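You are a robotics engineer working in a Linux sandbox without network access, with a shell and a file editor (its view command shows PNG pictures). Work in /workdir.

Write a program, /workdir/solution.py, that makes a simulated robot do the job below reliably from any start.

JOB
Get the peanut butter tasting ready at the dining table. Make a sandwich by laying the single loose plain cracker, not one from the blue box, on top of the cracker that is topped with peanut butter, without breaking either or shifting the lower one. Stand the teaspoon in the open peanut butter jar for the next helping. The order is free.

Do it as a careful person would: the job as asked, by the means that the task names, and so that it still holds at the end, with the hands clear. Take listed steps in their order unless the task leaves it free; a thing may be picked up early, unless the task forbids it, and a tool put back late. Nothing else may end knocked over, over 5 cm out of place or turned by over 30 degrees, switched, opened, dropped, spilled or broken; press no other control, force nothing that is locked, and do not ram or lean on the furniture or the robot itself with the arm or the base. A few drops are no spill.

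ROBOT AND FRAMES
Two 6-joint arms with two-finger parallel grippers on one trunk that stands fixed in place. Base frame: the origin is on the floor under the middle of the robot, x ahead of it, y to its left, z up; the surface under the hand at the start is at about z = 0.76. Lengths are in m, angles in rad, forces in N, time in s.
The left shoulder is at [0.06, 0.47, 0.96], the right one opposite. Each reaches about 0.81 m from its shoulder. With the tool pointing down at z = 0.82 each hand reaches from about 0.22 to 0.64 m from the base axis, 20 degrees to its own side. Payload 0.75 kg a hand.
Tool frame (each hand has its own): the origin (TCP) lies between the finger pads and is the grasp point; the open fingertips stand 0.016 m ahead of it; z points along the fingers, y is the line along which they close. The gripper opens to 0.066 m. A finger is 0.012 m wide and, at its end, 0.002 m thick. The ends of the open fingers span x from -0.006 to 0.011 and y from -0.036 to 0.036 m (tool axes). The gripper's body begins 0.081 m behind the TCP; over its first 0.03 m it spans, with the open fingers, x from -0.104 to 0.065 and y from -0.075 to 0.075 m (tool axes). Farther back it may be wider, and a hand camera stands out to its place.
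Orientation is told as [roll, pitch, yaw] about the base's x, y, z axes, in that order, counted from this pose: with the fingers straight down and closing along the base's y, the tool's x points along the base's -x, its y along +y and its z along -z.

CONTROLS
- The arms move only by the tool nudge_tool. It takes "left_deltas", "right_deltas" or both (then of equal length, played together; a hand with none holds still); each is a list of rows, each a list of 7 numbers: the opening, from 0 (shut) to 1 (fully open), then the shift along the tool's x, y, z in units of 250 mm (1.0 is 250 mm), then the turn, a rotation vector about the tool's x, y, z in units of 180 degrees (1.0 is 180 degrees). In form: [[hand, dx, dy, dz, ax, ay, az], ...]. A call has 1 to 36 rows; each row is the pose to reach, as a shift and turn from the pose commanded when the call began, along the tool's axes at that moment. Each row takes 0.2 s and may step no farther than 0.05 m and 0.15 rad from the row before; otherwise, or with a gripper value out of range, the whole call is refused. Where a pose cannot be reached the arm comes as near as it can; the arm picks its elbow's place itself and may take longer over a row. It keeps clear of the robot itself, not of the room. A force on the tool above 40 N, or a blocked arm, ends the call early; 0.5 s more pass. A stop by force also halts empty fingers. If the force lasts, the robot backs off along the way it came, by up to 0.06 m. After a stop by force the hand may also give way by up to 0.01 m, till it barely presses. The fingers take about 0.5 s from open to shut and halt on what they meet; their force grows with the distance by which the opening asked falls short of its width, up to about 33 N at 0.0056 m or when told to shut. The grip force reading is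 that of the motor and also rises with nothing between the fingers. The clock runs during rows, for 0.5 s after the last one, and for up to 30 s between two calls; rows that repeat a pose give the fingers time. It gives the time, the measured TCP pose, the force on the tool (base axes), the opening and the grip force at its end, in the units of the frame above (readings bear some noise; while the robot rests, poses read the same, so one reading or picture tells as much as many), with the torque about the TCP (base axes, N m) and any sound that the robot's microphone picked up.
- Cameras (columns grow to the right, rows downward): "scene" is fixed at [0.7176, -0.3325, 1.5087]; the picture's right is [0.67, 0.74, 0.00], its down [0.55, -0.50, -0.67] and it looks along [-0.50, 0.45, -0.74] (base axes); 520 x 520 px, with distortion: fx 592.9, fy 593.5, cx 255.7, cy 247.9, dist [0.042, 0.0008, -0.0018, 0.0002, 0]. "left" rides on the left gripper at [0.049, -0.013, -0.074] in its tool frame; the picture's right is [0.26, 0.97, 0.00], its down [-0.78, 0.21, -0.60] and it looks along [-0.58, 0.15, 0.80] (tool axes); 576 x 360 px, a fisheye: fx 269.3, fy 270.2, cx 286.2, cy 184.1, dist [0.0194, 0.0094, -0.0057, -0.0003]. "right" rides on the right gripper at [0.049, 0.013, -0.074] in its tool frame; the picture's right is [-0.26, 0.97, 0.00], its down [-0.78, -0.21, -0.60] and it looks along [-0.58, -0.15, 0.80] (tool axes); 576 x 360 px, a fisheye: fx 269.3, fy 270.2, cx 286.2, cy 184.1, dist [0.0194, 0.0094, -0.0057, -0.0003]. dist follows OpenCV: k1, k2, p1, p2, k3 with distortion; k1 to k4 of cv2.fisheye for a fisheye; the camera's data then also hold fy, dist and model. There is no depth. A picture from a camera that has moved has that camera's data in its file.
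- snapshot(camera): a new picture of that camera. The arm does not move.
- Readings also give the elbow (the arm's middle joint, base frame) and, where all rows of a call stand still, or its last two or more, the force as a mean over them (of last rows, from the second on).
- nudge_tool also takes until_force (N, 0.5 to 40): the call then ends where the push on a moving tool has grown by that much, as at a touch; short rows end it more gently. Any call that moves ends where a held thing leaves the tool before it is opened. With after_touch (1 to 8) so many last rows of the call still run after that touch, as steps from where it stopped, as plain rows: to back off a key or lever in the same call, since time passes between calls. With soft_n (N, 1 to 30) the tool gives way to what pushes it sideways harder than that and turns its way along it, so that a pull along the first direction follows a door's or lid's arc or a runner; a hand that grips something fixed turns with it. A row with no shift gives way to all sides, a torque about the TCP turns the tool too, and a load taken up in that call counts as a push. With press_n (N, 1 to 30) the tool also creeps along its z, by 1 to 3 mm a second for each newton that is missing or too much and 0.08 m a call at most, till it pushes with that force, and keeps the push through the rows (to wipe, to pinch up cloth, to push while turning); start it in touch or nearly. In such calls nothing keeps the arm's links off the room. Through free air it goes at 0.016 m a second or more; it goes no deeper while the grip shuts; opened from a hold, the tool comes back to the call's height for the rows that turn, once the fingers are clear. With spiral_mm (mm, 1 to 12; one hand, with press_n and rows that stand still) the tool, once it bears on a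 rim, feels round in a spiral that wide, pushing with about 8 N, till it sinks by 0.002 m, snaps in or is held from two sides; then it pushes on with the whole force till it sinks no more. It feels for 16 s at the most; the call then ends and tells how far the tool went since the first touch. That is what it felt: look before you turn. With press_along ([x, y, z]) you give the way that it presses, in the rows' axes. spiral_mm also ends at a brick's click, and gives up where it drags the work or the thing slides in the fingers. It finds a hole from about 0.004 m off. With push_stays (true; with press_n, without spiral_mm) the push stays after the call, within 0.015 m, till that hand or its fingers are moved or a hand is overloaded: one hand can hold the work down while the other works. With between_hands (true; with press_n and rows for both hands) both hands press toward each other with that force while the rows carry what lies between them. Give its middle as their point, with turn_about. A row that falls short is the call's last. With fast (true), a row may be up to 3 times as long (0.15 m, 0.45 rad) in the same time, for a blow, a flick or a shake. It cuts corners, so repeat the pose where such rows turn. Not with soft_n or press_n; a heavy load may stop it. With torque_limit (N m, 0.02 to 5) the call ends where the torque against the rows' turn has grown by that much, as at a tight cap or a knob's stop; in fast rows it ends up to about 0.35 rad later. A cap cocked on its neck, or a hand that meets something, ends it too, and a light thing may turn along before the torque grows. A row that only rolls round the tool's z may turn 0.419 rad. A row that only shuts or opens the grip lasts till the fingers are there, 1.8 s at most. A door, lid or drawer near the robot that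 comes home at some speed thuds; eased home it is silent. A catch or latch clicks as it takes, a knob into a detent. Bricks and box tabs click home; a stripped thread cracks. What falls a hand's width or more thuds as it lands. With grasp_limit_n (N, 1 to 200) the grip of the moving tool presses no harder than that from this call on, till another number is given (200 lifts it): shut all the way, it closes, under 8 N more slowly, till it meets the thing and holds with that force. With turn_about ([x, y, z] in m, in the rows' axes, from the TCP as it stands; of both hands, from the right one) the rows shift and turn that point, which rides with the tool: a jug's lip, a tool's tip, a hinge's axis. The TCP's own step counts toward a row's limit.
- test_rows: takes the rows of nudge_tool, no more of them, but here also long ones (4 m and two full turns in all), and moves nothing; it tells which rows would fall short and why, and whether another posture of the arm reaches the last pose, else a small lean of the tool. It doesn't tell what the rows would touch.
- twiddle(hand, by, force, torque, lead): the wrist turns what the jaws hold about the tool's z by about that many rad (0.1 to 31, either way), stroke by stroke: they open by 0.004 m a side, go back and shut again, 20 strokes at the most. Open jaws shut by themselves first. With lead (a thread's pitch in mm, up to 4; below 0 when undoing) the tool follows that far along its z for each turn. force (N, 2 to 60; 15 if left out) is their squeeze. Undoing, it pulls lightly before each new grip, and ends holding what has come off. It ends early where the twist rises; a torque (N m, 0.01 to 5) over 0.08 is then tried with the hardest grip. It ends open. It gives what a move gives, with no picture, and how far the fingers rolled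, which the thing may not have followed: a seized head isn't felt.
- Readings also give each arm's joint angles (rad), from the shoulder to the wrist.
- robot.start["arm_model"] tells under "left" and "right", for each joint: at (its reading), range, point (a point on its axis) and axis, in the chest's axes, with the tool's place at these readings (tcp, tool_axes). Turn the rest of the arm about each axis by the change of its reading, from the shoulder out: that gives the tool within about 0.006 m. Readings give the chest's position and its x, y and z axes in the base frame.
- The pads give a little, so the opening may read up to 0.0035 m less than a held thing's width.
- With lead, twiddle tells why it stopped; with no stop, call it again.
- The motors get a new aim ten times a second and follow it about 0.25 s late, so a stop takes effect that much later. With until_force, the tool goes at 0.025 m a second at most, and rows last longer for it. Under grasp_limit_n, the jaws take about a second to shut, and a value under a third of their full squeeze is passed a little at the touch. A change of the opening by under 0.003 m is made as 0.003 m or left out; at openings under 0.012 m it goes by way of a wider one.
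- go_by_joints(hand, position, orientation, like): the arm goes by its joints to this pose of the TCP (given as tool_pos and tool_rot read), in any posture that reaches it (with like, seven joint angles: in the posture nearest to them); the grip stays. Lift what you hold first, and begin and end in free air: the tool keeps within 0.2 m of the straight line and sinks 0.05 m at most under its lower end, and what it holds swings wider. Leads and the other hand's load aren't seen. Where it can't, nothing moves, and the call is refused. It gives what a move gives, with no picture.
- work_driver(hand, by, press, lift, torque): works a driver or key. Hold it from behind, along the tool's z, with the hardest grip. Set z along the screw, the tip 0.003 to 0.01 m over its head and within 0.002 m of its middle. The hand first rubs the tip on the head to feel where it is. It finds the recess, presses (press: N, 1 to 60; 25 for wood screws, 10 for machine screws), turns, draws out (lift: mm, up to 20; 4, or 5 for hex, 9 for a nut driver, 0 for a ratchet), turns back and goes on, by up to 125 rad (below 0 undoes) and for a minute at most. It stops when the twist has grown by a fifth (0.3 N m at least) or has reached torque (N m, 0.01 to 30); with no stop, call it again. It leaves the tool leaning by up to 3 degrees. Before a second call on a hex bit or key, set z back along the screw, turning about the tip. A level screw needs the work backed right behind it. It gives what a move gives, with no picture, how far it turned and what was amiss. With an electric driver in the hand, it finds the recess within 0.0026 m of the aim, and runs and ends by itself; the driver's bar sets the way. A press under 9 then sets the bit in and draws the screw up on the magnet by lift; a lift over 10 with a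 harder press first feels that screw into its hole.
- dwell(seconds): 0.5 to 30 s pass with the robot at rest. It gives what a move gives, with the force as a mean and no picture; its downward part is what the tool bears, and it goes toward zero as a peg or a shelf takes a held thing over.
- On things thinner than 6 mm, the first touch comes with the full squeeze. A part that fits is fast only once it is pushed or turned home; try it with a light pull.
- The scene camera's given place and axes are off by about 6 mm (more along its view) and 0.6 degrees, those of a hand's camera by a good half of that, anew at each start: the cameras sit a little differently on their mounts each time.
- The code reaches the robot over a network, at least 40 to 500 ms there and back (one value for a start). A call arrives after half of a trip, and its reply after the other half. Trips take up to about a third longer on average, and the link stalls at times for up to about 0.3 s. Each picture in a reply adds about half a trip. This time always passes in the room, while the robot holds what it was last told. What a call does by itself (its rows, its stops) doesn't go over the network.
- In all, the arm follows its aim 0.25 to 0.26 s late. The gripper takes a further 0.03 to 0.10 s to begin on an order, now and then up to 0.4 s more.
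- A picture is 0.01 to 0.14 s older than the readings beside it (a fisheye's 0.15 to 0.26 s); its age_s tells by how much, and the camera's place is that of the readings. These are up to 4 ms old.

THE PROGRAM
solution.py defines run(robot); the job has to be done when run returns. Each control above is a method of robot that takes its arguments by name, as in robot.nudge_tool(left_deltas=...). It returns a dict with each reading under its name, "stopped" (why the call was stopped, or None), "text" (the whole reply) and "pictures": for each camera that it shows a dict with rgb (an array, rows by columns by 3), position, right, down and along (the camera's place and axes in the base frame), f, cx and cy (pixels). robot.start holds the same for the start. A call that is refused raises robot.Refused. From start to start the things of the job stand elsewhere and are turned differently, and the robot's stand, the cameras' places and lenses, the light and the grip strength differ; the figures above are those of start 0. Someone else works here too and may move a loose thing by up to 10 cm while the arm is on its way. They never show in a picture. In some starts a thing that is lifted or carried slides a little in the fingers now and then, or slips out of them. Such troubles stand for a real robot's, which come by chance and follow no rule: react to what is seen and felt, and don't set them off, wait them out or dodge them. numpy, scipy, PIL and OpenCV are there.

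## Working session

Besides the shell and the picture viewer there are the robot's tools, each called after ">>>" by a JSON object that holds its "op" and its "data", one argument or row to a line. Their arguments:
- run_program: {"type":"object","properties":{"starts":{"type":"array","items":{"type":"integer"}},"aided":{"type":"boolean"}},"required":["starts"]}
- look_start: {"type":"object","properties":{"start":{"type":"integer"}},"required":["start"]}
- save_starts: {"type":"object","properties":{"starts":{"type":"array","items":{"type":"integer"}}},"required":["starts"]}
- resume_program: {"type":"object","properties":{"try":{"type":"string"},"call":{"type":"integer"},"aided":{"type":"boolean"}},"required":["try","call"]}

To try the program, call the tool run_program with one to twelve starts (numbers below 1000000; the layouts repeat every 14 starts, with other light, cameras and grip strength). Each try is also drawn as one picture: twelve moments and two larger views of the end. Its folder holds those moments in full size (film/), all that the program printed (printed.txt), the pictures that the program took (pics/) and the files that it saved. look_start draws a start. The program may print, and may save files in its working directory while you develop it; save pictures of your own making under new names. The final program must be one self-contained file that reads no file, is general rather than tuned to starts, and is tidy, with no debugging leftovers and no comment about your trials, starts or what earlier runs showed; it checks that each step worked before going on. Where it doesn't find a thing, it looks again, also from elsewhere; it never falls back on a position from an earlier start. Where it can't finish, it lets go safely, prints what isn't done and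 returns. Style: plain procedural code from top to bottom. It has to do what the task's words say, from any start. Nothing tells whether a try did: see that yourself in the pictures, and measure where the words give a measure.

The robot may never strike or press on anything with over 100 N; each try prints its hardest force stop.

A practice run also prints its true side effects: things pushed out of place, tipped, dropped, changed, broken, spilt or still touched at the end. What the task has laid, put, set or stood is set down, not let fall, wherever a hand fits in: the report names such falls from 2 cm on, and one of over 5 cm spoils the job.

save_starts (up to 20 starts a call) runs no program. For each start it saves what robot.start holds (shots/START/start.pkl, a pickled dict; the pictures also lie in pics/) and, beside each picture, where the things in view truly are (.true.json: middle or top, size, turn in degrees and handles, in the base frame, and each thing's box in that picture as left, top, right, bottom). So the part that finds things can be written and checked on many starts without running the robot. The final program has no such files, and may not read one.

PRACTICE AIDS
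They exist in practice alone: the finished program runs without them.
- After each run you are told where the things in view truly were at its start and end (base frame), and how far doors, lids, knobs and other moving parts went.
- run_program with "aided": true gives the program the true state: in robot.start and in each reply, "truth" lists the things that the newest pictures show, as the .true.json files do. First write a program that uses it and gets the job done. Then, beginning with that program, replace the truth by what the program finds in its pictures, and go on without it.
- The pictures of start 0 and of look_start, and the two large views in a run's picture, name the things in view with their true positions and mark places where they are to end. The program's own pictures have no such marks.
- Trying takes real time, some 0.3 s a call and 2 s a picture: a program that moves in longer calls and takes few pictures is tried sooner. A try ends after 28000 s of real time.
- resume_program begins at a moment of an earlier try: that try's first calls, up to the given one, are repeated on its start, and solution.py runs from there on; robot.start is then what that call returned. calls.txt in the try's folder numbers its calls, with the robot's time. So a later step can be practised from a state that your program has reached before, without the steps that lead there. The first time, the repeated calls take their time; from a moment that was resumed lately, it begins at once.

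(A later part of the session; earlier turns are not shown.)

View /workdir/runs/032_start111/film.png

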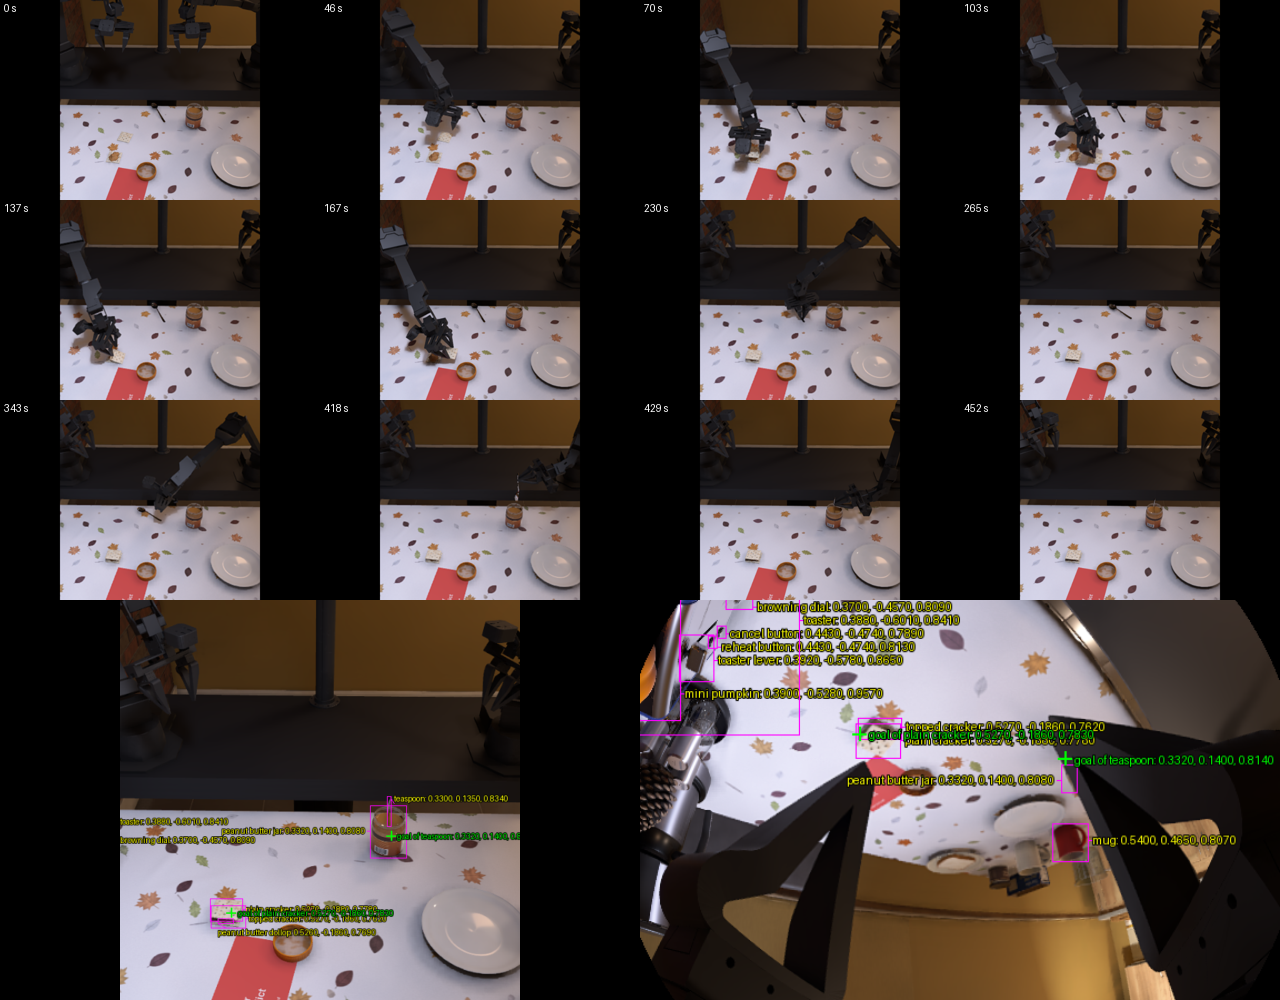

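```bash
cd /workdir/runs/032_start111; ls pics | grep png | tr '\n' ' '; cat /workdir/dev/pics.py | head -40; sed -n 1,400p /workdir/dev/p5_job.py
```

```text
000_left.png 000_right.png 000_scene.png 008_scene.png 009_left.png 010_right.png 016_right.png 018_right.png 024_right.png 029_right.png 030_scene.png 033_right.png 039_right.png 042_right.png 044_right.png 047_right.png 052_right.png 053_scene.png 059_right.png 062_right.png 064_right.png 073_right.png 078_right.png 079_scene.png 085_right.png 088_right.png 090_right.png 093_right.png 098_right.png 099_scene.png 101_right.png 102_scene.png 104_right.png 110_right.png 114_scene.png 115_left.png 116_right.png 118_scene.png 119_right.png 124_left.png 126_left.png 131_left.png 140_scene.png 141_right.png 143_scene.png 144_left.png 145_right.png 147_scene.png 148_right.png 152_left.png 158_scene.png 159_left.png 160_right.png 162_scene.png 163_right.png 168_left.png 170_left.png 175_left.png 185_scene.png 186_right.png 188_scene.png 189_left.png 190_right.png 192_scene.png 193_right.png 197_left.png 200_left.png 205_left.png 211_left.png 212_scene.png 213_right.png 218_scene.png 219_right.png 225_scene.png 226_right.png 228_scene.png 229_left.png 230_right.png import sys,pickle,cv2,numpy as np
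L=pickle.load(open(f'/workdir/runs/{sys.argv[1]}/log.pkl','rb')); ims=[]
for i in map(int,sys.argv[2:]):
    while L[i][0]!='snapshot': i-=1
    im=L[i][2]['pictures'][L[i][1]['camera']]['rgb']; im=cv2.resize(im,(int(im.shape[1]*320/im.shape[0]),320),interpolation=cv2.INTER_AREA); im=np.pad(im,((0,0),(0,512-im.shape[1]),(0,0))).copy()
    cv2.putText(im,str(i),(5,20),0,0.7,(0,255,0),2); ims.append(im)
n=min(3,len(ims))
while len(ims)%n: ims.append(ims[0]*0)
cv2.imwrite('/tmp/a.png',np.vstack([np.hstack(ims[i:i+n]) for i in range(0,len(ims),n)])[...,::-1])
# ---------------------------------------------------------------- looking round and moving about

FINDERS = dict(topped=(find_topped, 0.64), jar=(find_jar, 0.55), plain=(find_plain, 0.55), spoon=(find_spoon, 0.55))
LOOKOUTS = [(0.24, 0.33, 1.08), (0.33, 0.22, 1.08), (0.38, 0.32, 1.1), (0.27, 0.16, 1.02)]


def view(*names):
    return [with_colours(look(name)) for name in names]


def sight(name, cams, reach=None):
    """Find a thing, within reach of its last place or anywhere, and note where it is.
    Gives how far it has moved; None if these pictures do not show it."""
    find, least = FINDERS[name]
    last = S["things"].get(name)
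    pose, score = find(cams, last, reach) if reach else find(cams)
    if last is not None and apart(pose, last) > 0.01:
        same, same_score = find(cams, last, 0.04 if name == "spoon" else 0.008)
        pose, score = (same, same_score) if same_score > score - 0.1 else (pose, score - 0.08)
    dbg("sight", name, len(cams), np.r_[pose[:2] * 1000, np.degrees(pose[2])], round(score, 2), terr(name, pose))
    moved = np.inf if last is None else apart(pose, last)
    if score >= least:
        S["things"][name] = pose
    elif score < least - 0.12 or moved > 0.004:
        return None
    if name == "topped" and not S["cracker tries"]:
        S["edge"] = pose[1] - 0.17
    return moved


def note_shapes():
    for hand in HANDS:
        S[hand]["shape"] = arm_shape(hand, joints(hand), FULL_OPEN)


def travel(hand, q, load=NOTHING, speed=0.2):
    """Take a clear way to this posture."""
    width = max(opening(hand), S[hand]["opening"] * FULL_OPEN)
    path = None if q is None else route(hand, joints(hand), q, width, load)
    if path is None: dbg("   NO ROUTE", hand, q)
    arrived = path is not None and follow(hand, path, speed)
    note_shapes()
    return arrived


def slide(hand, p, R, speed=0.06, free=True):
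    """Go straight to this pose."""
    path = line(hand, p, R)
    if path is None: dbg("   NO LINE", hand, p)
    return path is not None and follow(hand, path, speed, free)


def lift(hand, rise):
    p, R = true_pose(hand)
    return any(slide(hand, p + rise * UP - back * R[:, 2], R) for back in (0, rise))


def go_to_lookout(hand, number=0, target=(0.42, -0.04)):
    """Take the hand out of the way, with its camera on the target."""
    x, y, z = LOOKOUTS[number]
    p = np.array([x, y if hand == "left" else max(-y, S["edge"] + 0.06), z])
    away = np.array(target[:2]) - p[:2]
    best = np.arctan2(np.linalg.norm(away) + 0.08, z + 0.06 - TABLE) - 0.4
    for lean in (best, best / 2, 0.0):
        q = solve(hand, p, tool_axes(np.arctan2(away[1], away[0]), lean))
        if q is not None and (np.abs(q - joints(hand)).max() < 0.05 or travel(hand, q)):
            return True
    return False


def ease(hand, share):
    """Take the push off the fingertips, but leave them where they are."""
    q = joints(hand)
    rising = np.linalg.lstsq(forward(S[hand], q)[2], np.r_[UP, 0, 0, 0], rcond=None)[0]
    play(hand, [q + S[hand]["sag"] + share * np.sign(rising) * (np.abs(rising) > 0.2) * FRICTION] * 2)


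def touch_down(hand, p, R):
    """Lower the fingertips onto the table, which they should touch at this pose."""
    if not (slide(hand, p + 0.007 * UP, R, 0.03) and settle(hand, p + 0.007 * UP, R, 0.0025, 2) < 0.005):
        return False
    for depth in np.arange(0.001, 0.012, 0.0025):
        before = true_pose(hand)[0][2] - p[2]
        if not slide(hand, p - depth * UP, R, 0.03, free=False):
            return False
        height = true_pose(hand)[0][2] - p[2]
        dbg("   down", depth, (true_pose(hand)[0] - p) * 1000, S["reply"][hand + "_contact_force"])
        if before - height < 0.001 and height + depth > 0.002:
            ease(hand, 0.4)
            return height < 0.01
    return False


def set_down(hand, p, R, load):
    """Lower what the hand holds onto the table, with the tool at this pose."""
    return travel(hand, solve(hand, p + 0.035 * UP, R), load, 0.12) and slide(hand, p + 0.001 * UP, R, 0.03, free=False)


def let_go(hand):
    """Rise from the table and open the fingers."""
    if true_pose(hand)[0][2] < TABLE + 0.055:
        if S[hand]["opening"] == 0:
            set_grip(hand, opening(hand) + 0.013)
        lift(hand, 0.04)
    if S[hand]["opening"] < 1:
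        set_grip(hand, FULL_OPEN, grasp_limit_n=200)


# ---------------------------------------------------------------- the sandwich

DOLLOP_TOP = np.array([0.0, 0.0025, 0.0])    # the middle of its flat top in the lower cracker's axes
LET_GO_AT = DOLLOP_HEIGHT + 0.006
LEVEL, ASKEW = 0.27, 0.6                     # tilts of the upper cracker: fine as it is, still on top


def holds_cracker(hand):
    return 0.046 < opening(hand) < 0.058


def lies_on_top(tilt=ASKEW):
    plain, topped = S["things"].get("plain"), S["things"].get("topped")
    return (plain is not None and topped is not None and apart(plain, topped) < 0.016
            and plain[3] > 0.009 and np.linalg.norm(plain[4:]) < tilt)


def sandwich_wanted():
    return S["cracker tries"] < 14 and not lies_on_top(LEVEL if S["lays"] < 3 else ASKEW)


def sight_plain(hand, near, reach=0.04):
    """Note the plain cracker's full pose from a close-up. Gives how far it is from near; None if it is not seen."""
    pose, score = find_tilted(look(hand), near, reach)
    dbg("close", np.r_[pose[:2] * 1000, np.degrees(pose[2]), pose[3] * 1000, np.degrees(pose[4:])], round(score, 2), terr("plain", pose))
    if score < 0.55:
        return None
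    if pose[3] < 0.006 and np.linalg.norm(pose[4:]) < 0.12 or pose[3] < 0.003:
        pose[3:] = 0
    S["things"]["plain"] = pose
    return apart(pose, near)


def take_cracker(hand, yaw, lean):
    """Pinch the plain cracker by two edges and lift it a little."""
    def pose(rise):
        return cracker_grip_pose(S["things"]["plain"], yaw, lean, rise)

    def still_there(within):
        before = S["things"]["plain"]
        moved = sight_plain(hand, before)
        return moved is not None and moved < within and np.linalg.norm(S["things"]["plain"][4:] - before[4:]) < 0.15

    if not any(travel(hand, solve(hand, *pose(rise))) for rise in (0.06, 0.03)):
        return False
    if not (still_there(0.012) and slide(hand, *pose(0.02)) and still_there(0.008)):
        return False
    flat = S["things"]["plain"][3] == 0
    if flat and not touch_down(hand, *pose(0.0)):
        return False
    if not flat and not (slide(hand, *pose(0.0), 0.02) and settle(hand, *pose(0.0), 0.0015) < 0.003):
        return False
    if not still_there(0.005):
        return False
    for force in (5, 7):
        if set_grip(hand, 0.0, rows=2, grasp_limit_n=force) < 0.056:
            break
    dbg("grip", opening(hand), S["reply"][hand + "_grip_force"], (true_pose(hand)[0] - pose(0)[0]) * 1000)
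    if not holds_cracker(hand):
        return False
    if flat:
        learn_touch(hand, pinch_point(lean))
    return slide(hand, pose(0.0)[0] + CARRY_AT * UP, pose(0.0)[1], 0.04) and holds_cracker(hand)


def held_cracker(hand, held):
    """The held cracker's middle and axes in the tool frame, corrected by a picture."""
    cam = look(hand)
    p, R = true_pose(hand)
    pose, score = find_tilted(cam, p + R @ held[0], 0.015, [(p + R @ held[0])[2] - TABLE])
    middle, axes = cracker_frame(pose)
    expected = R @ held[1]
    quarters = [axes @ rotv(k * np.pi / 2 * UP) for k in range(4)]
    axes = max(quarters, key=lambda turned: np.trace(turned.T @ expected))
    dbg("held", (R.T @ (middle - p) - held[0]) * 1000, np.degrees(vrot(R.T @ axes @ held[1].T)), round(score, 2), inhand(hand, "plain"))
    return (R.T @ (middle - p), R.T @ axes) if score > 0.55 else held


def lay_cracker(hand, lean):
    """Carry the held cracker over the topped one and let it go just above the peanut butter."""
    held = (pinch_point(lean), tool_axes(0, lean).T)
    load = cracker_load(lean)

    def pose(height):
        topped = S["things"]["topped"]
        R = rotv(square_to(topped, yaw) * UP) @ held[1].T
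        return np.r_[topped[:2], TABLE + height] + rotv(topped[2] * UP) @ DOLLOP_TOP - R @ held[0], R

    tried = []
    for _ in range(5):
        stops = [stop for stop in stops_before_laying(hand, lean)
                 if not any(np.allclose(stop[2], q, atol=0.05) for q in tried)]
        if not stops or not holds_cracker(hand):
            return False
        _, yaw, q = stops[0]
        tried.append(q)
        dbg("STOP", [round(float(s[0]), 2) for s in stops[:5]], round(np.degrees(yaw)))
        if not travel(hand, q, load, 0.12):
            continue
        moved = sight("topped", view(hand, "scene"), 0.13)
        look_again = len(stops) > 1 if moved is None else moved > 0.012
        if look_again or not travel(hand, solve(hand, *pose(CARRY_AT)), load, 0.08):
            continue
        held = held_cracker(hand, held)
        if not holds_cracker(hand):
            return False
        lowered = slide(hand, *pose(CARRY_AT - 0.004), 0.04) and slide(hand, *pose(LET_GO_AT), 0.02)
        if lowered and settle(hand, *pose(LET_GO_AT)) < 0.005:
            set_grip(hand, FULL_OPEN)
            return True
        lift(hand, 0.012)
    return False


def make_sandwich():
    """Take and lay the plain cracker, again if need be, as long as the hand's camera keeps it in sight."""
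    while sandwich_wanted():
        S["cracker tries"] += 1
        plan = plan_cracker()
        dbg("PLAN cracker", plan and (plan[0], np.degrees(plan[1:])))
        if plan is None:
            return
        hand, yaw, lean = plan
        S["tried"].append((hand, lean))
        if take_cracker(hand, yaw, lean):
            plain = S["things"].pop("plain")
            if lay_cracker(hand, lean):
                S["lays"] += 1
            elif holds_cracker(hand):
                set_down(hand, *cracker_grip_pose(plain, yaw, lean, 0.004 * (plain[3] > 0)), cracker_load(lean))
        let_go(hand)
        note_shapes()
        p, R = true_pose(hand)
        if sight_plain(hand, p + R @ pinch_point(lean), 0.06) is None:
            return
        tr("plain cracker", "topped cracker")
        if S["things"]["plain"][3] == 0 and apart(S["things"]["plain"], S["things"]["topped"]) < CRACKER:
            return


def plain_covers_topped():
    """Look from close by whether the plain cracker lies on the topped one or against it."""
    topped = np.r_[S["things"]["topped"], DOLLOP_HEIGHT + 0.025, 0, 0]
    grips = [(cost, hand, postures[1]) for hand in HANDS
             for cost, _, _, postures in cracker_grips(hand, topped, [0, 0.3], ())]
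    hand = next((hand for _, hand, q in sorted(grips, key=lambda grip: grip[0])[:4] if travel(hand, q)), None)
    moved = hand and sight_plain(hand, topped, 0.05)
    return moved is not None and moved < 0.05


# ---------------------------------------------------------------- the spoon

def holds_spoon(hand):
    return 0.002 < opening(hand) < 0.014


def take_spoon(hand, grip):
    """Pinch the spoon's handle and lift it a little."""
    def pose(back):
        return spoon_grip_pose(S["things"]["spoon"], grip, back)

    def still_there():
        before = S["things"]["spoon"]
        seen, score = fit_handle(view(hand)[0], before)
        dbg("handle", np.r_[(seen - before)[:2] * 1000, np.degrees(seen[2] - before[2])], round(score, 2), terr("spoon", seen))
        if score > 0.52 and apart(seen, before) < 0.022:
            S["things"]["spoon"] = seen
        return S["things"]["spoon"] is seen

    S["tried"].append((hand, *grip))
    S[hand]["opening"] = SPOON_OPEN / FULL_OPEN
    if not (travel(hand, solve(hand, *pose(0.07))) and still_there() and slide(hand, *pose(0.03)) and still_there()):
        return False
    if not (touch_down(hand, *pose(0.0)) and still_there()):
        return False
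    set_grip(hand, 0.0, rows=3, grasp_limit_n=200)
    dbg("grip", opening(hand), S["reply"][hand + "_grip_force"], (true_pose(hand)[0] - pose(0)[0]) * 1000)
    if not holds_spoon(hand):
        return False
    learn_touch(hand, pinch_point(grip[0]))
    return lift(hand, 0.04) and holds_spoon(hand)


def changes(hand, before):
    """New pictures of the scene camera and the other hand's, with what has changed since those before."""
    return [with_change(cam, old, S["things"]["jar"]) for cam, old in zip(view("scene", OTHER[hand]), before)]


def dip_spoon(hand, held, before):
    """Turn the held spoon bowl down over the jar, lower it to the bottom and let it go."""
    def pose(height):
        return dip_pose(held, yaw, slant, height)

    def lower(height, speed):
        return slide(hand, *pose(height), speed, free=False) and true_pose(hand)[0][2] < pose(height)[0][2] + 0.008

    def swing(cams, least):
        angle, score = find_pivot(cams, *true_pose(hand), held)
        return angle if score > least else None

    failed = []
    for _ in range(7):
        load = spoon_load(held)
        dips = sorted(spoon_dips(hand, held), key=lambda dip: dip[0] + 0.1 * np.abs(dip[3][0] - joints(hand)).max()
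                      + sum(0.3 * (abs(wrap(dip[1] - other)) < 0.4) for other in failed))
        dip = next((dip for dip in dips if route(hand, joints(hand), dip[3][0], opening(hand), load)), None)
        if dip is None or not holds_spoon(hand):
            return False
        _, yaw, slant, postures = dip
        failed.append(yaw)
        dbg("DIP", np.degrees([yaw, slant]))
        if not travel(hand, postures[0], load, 0.15):
            continue
        look(hand)
        cams = changes(hand, before)
        moved, angle = sight("jar", cams, 0.13), swing(cams, 0.35)
        dbg("inhand", inhand(hand, "spoon"))
        if moved is None or angle is None and len(failed) < 3:
            continue
        held = pivoted(*held, angle or 0.0)
        if moved > 0.012 or abs(angle or 0.0) > 0.15:
            failed.pop()
            continue
        if not (slide(hand, *pose(JAR_HEIGHT + 0.02)) and settle(hand, *pose(JAR_HEIGHT + 0.02), 0.003) < 0.008):
            continue
        if lower(JAR_HEIGHT - 0.012, 0.04) and holds_spoon(hand):
            if lower(0.03, 0.05):
                lower(0.007, 0.03)
            if (swing(changes(hand, before), 0.55) or 0.0) < 0.4:
                dbg("inhand", inhand(hand, "spoon")); tr("teaspoon", "peanut butter jar")
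                ease(hand, 0.0)
                set_grip(hand, 0.025)
                p, R = true_pose(hand)
                return slide(hand, p - 0.06 * R[:, 2] + 0.01 * UP, R)
        slide(hand, *pose(HOVER_AT))
    return False


def shift_spoon():
    """Move a spoon that lies awkwardly, as close by the jar, to a better place."""
    plan = plan_shift(S["things"]["spoon"])
    dbg("PLAN shift", plan)
    if plan is None:
        return
    hand, grip, goal = plan
    if take_spoon(hand, grip):
        for pose in (goal, S["things"].pop("spoon")):
            if not holds_spoon(hand) or set_down(hand, *spoon_grip_pose(pose, grip), spoon_load(spoon_in_hand(grip))):
                break
    let_go(hand)


def stand_spoon():
    S["spoon tries"] += 1
    plan = plan_spoon(S["things"]["spoon"])
    dbg("PLAN spoon", plan and (plan[0], round(np.degrees(plan[1][0])), plan[1][1]))
    if plan is None:
        shift_spoon()
        return
    hand, grip = plan
    go_to_lookout(OTHER[hand], 0, S["things"]["jar"])
    before = view("scene", OTHER[hand])
    if not take_spoon(hand, grip):
        let_go(hand)
        return
    spoon, held = S["things"].pop("spoon"), spoon_in_hand(grip)
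    dipped = dip_spoon(hand, held, before)
    if not dipped:
        if holds_spoon(hand):
            set_down(hand, *spoon_grip_pose(spoon, grip), spoon_load(held))
        let_go(hand)
    S["things"]["stood"] = S["things"]["jar"]
    go_to_lookout(hand)
    cams = changes(hand, before)
    sight("jar", cams, 0.13)
    if handle_over_jar(cams, S["things"]["jar"]) < (0.3 if dipped else 0.6):
        del S["things"]["stood"]


# ---------------------------------------------------------------- the job

def set_up(robot):
    """Take the hands to their lookouts and map the table. Gives the pictures from there."""
    S.clear()
    S.update({"robot": robot, "reply": robot.start, "things": {}, "edge": AREA[2],
              "tried": [], "cracker tries": 0, "spoon tries": 0, "lays": 0})
    for hand in HANDS:
        S[hand] = new_arm(hand, robot.start)
    note_shapes()
    S["scene"] = camera_of(robot.start["pictures"]["scene"])
    S["marks"] = add_marks([], S["scene"])
    first = [hand_camera(hand, robot.start["pictures"][hand]) for hand in HANDS]
```

```bash
cd /workdir/runs/032_start111; cat > /workdir/dev/mont.py <<'E'
import sys,cv2,numpy as np,glob
d=sys.argv[1]; ims=[]
for n in sys.argv[2:]:
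    f=glob.glob(f'/workdir/runs/{d}/pics/{n}*.png')[0]
    im=cv2.imread(f); im=cv2.resize(im,(int(im.shape[1]*300/im.shape[0]),300),interpolation=cv2.INTER_AREA); im=np.pad(im,((0,0),(0,480-im.shape[1]),(0,0))).copy()
    cv2.putText(im,n,(5,20),0,0.7,(0,255,0),2); ims.append(im)
n=min(4,len(ims))
while len(ims)%n: ims.append(ims[0]*0)
cv2.imwrite('/tmp/a.png',np.vstack([np.hstack(ims[i:i+n]) for i in range(0,len(ims),n)]))
E
python3 /workdir/dev/mont.py 032_start111 024 029 033 039 042 047 052 059 062 064 073 078 085 090 093 098 101 104 110 116
```

```text
(no output)
```

View /tmp/a.png

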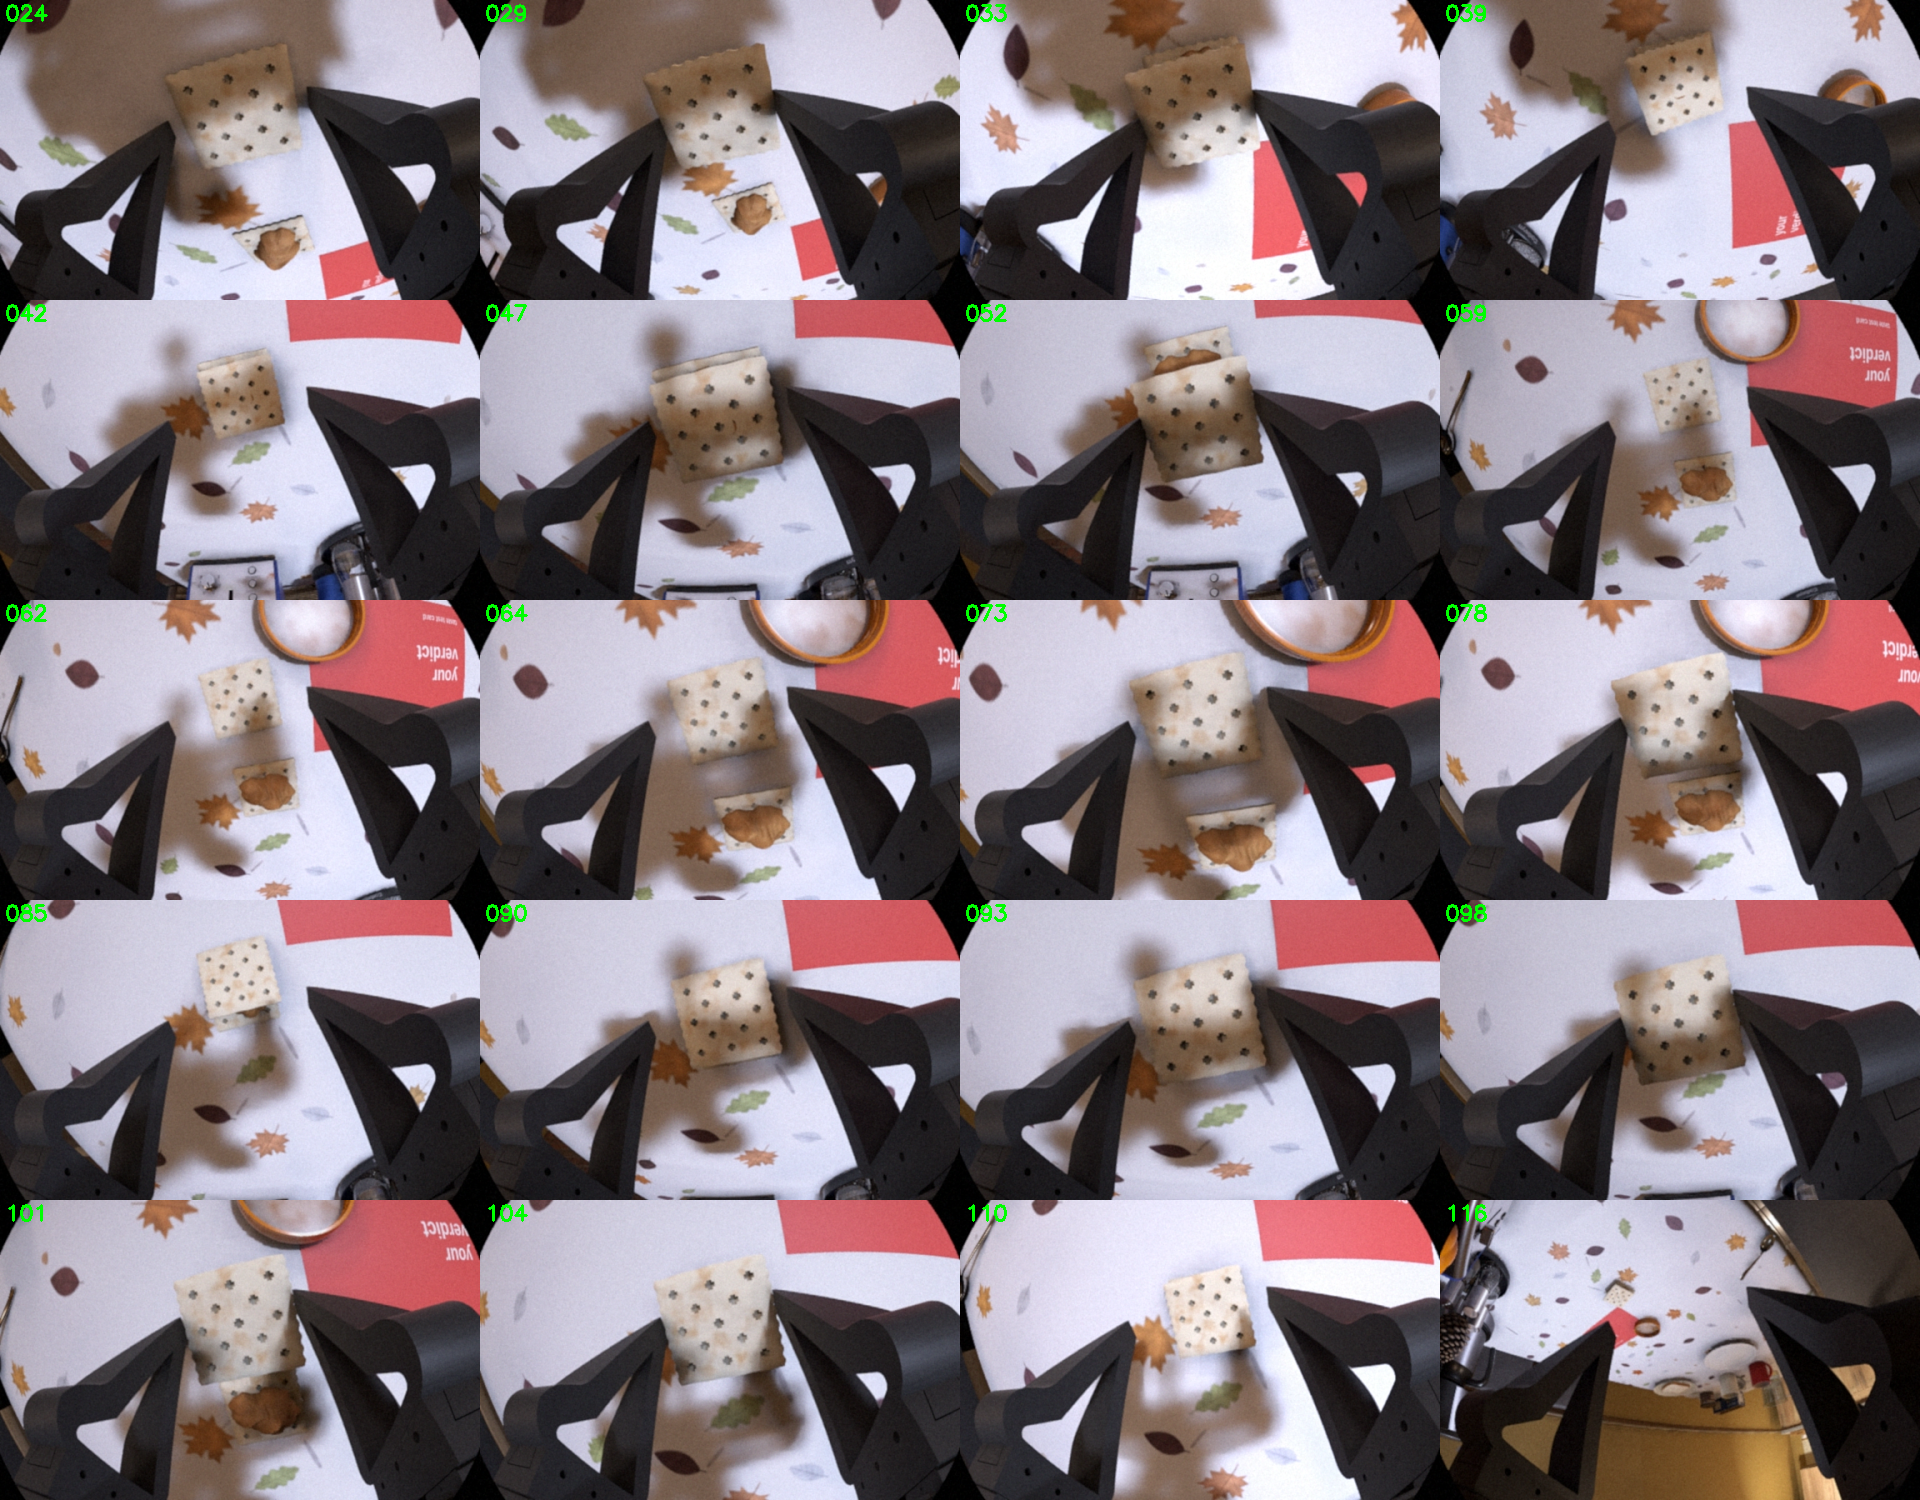

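```bash
python3 /workdir/dev/mont.py 032_start111 118 124 126 131 140 141 143 144 152 158 162 168 170 175 185 186 192 197 200 205 211 212 218 225
```

```text
(no output)
```

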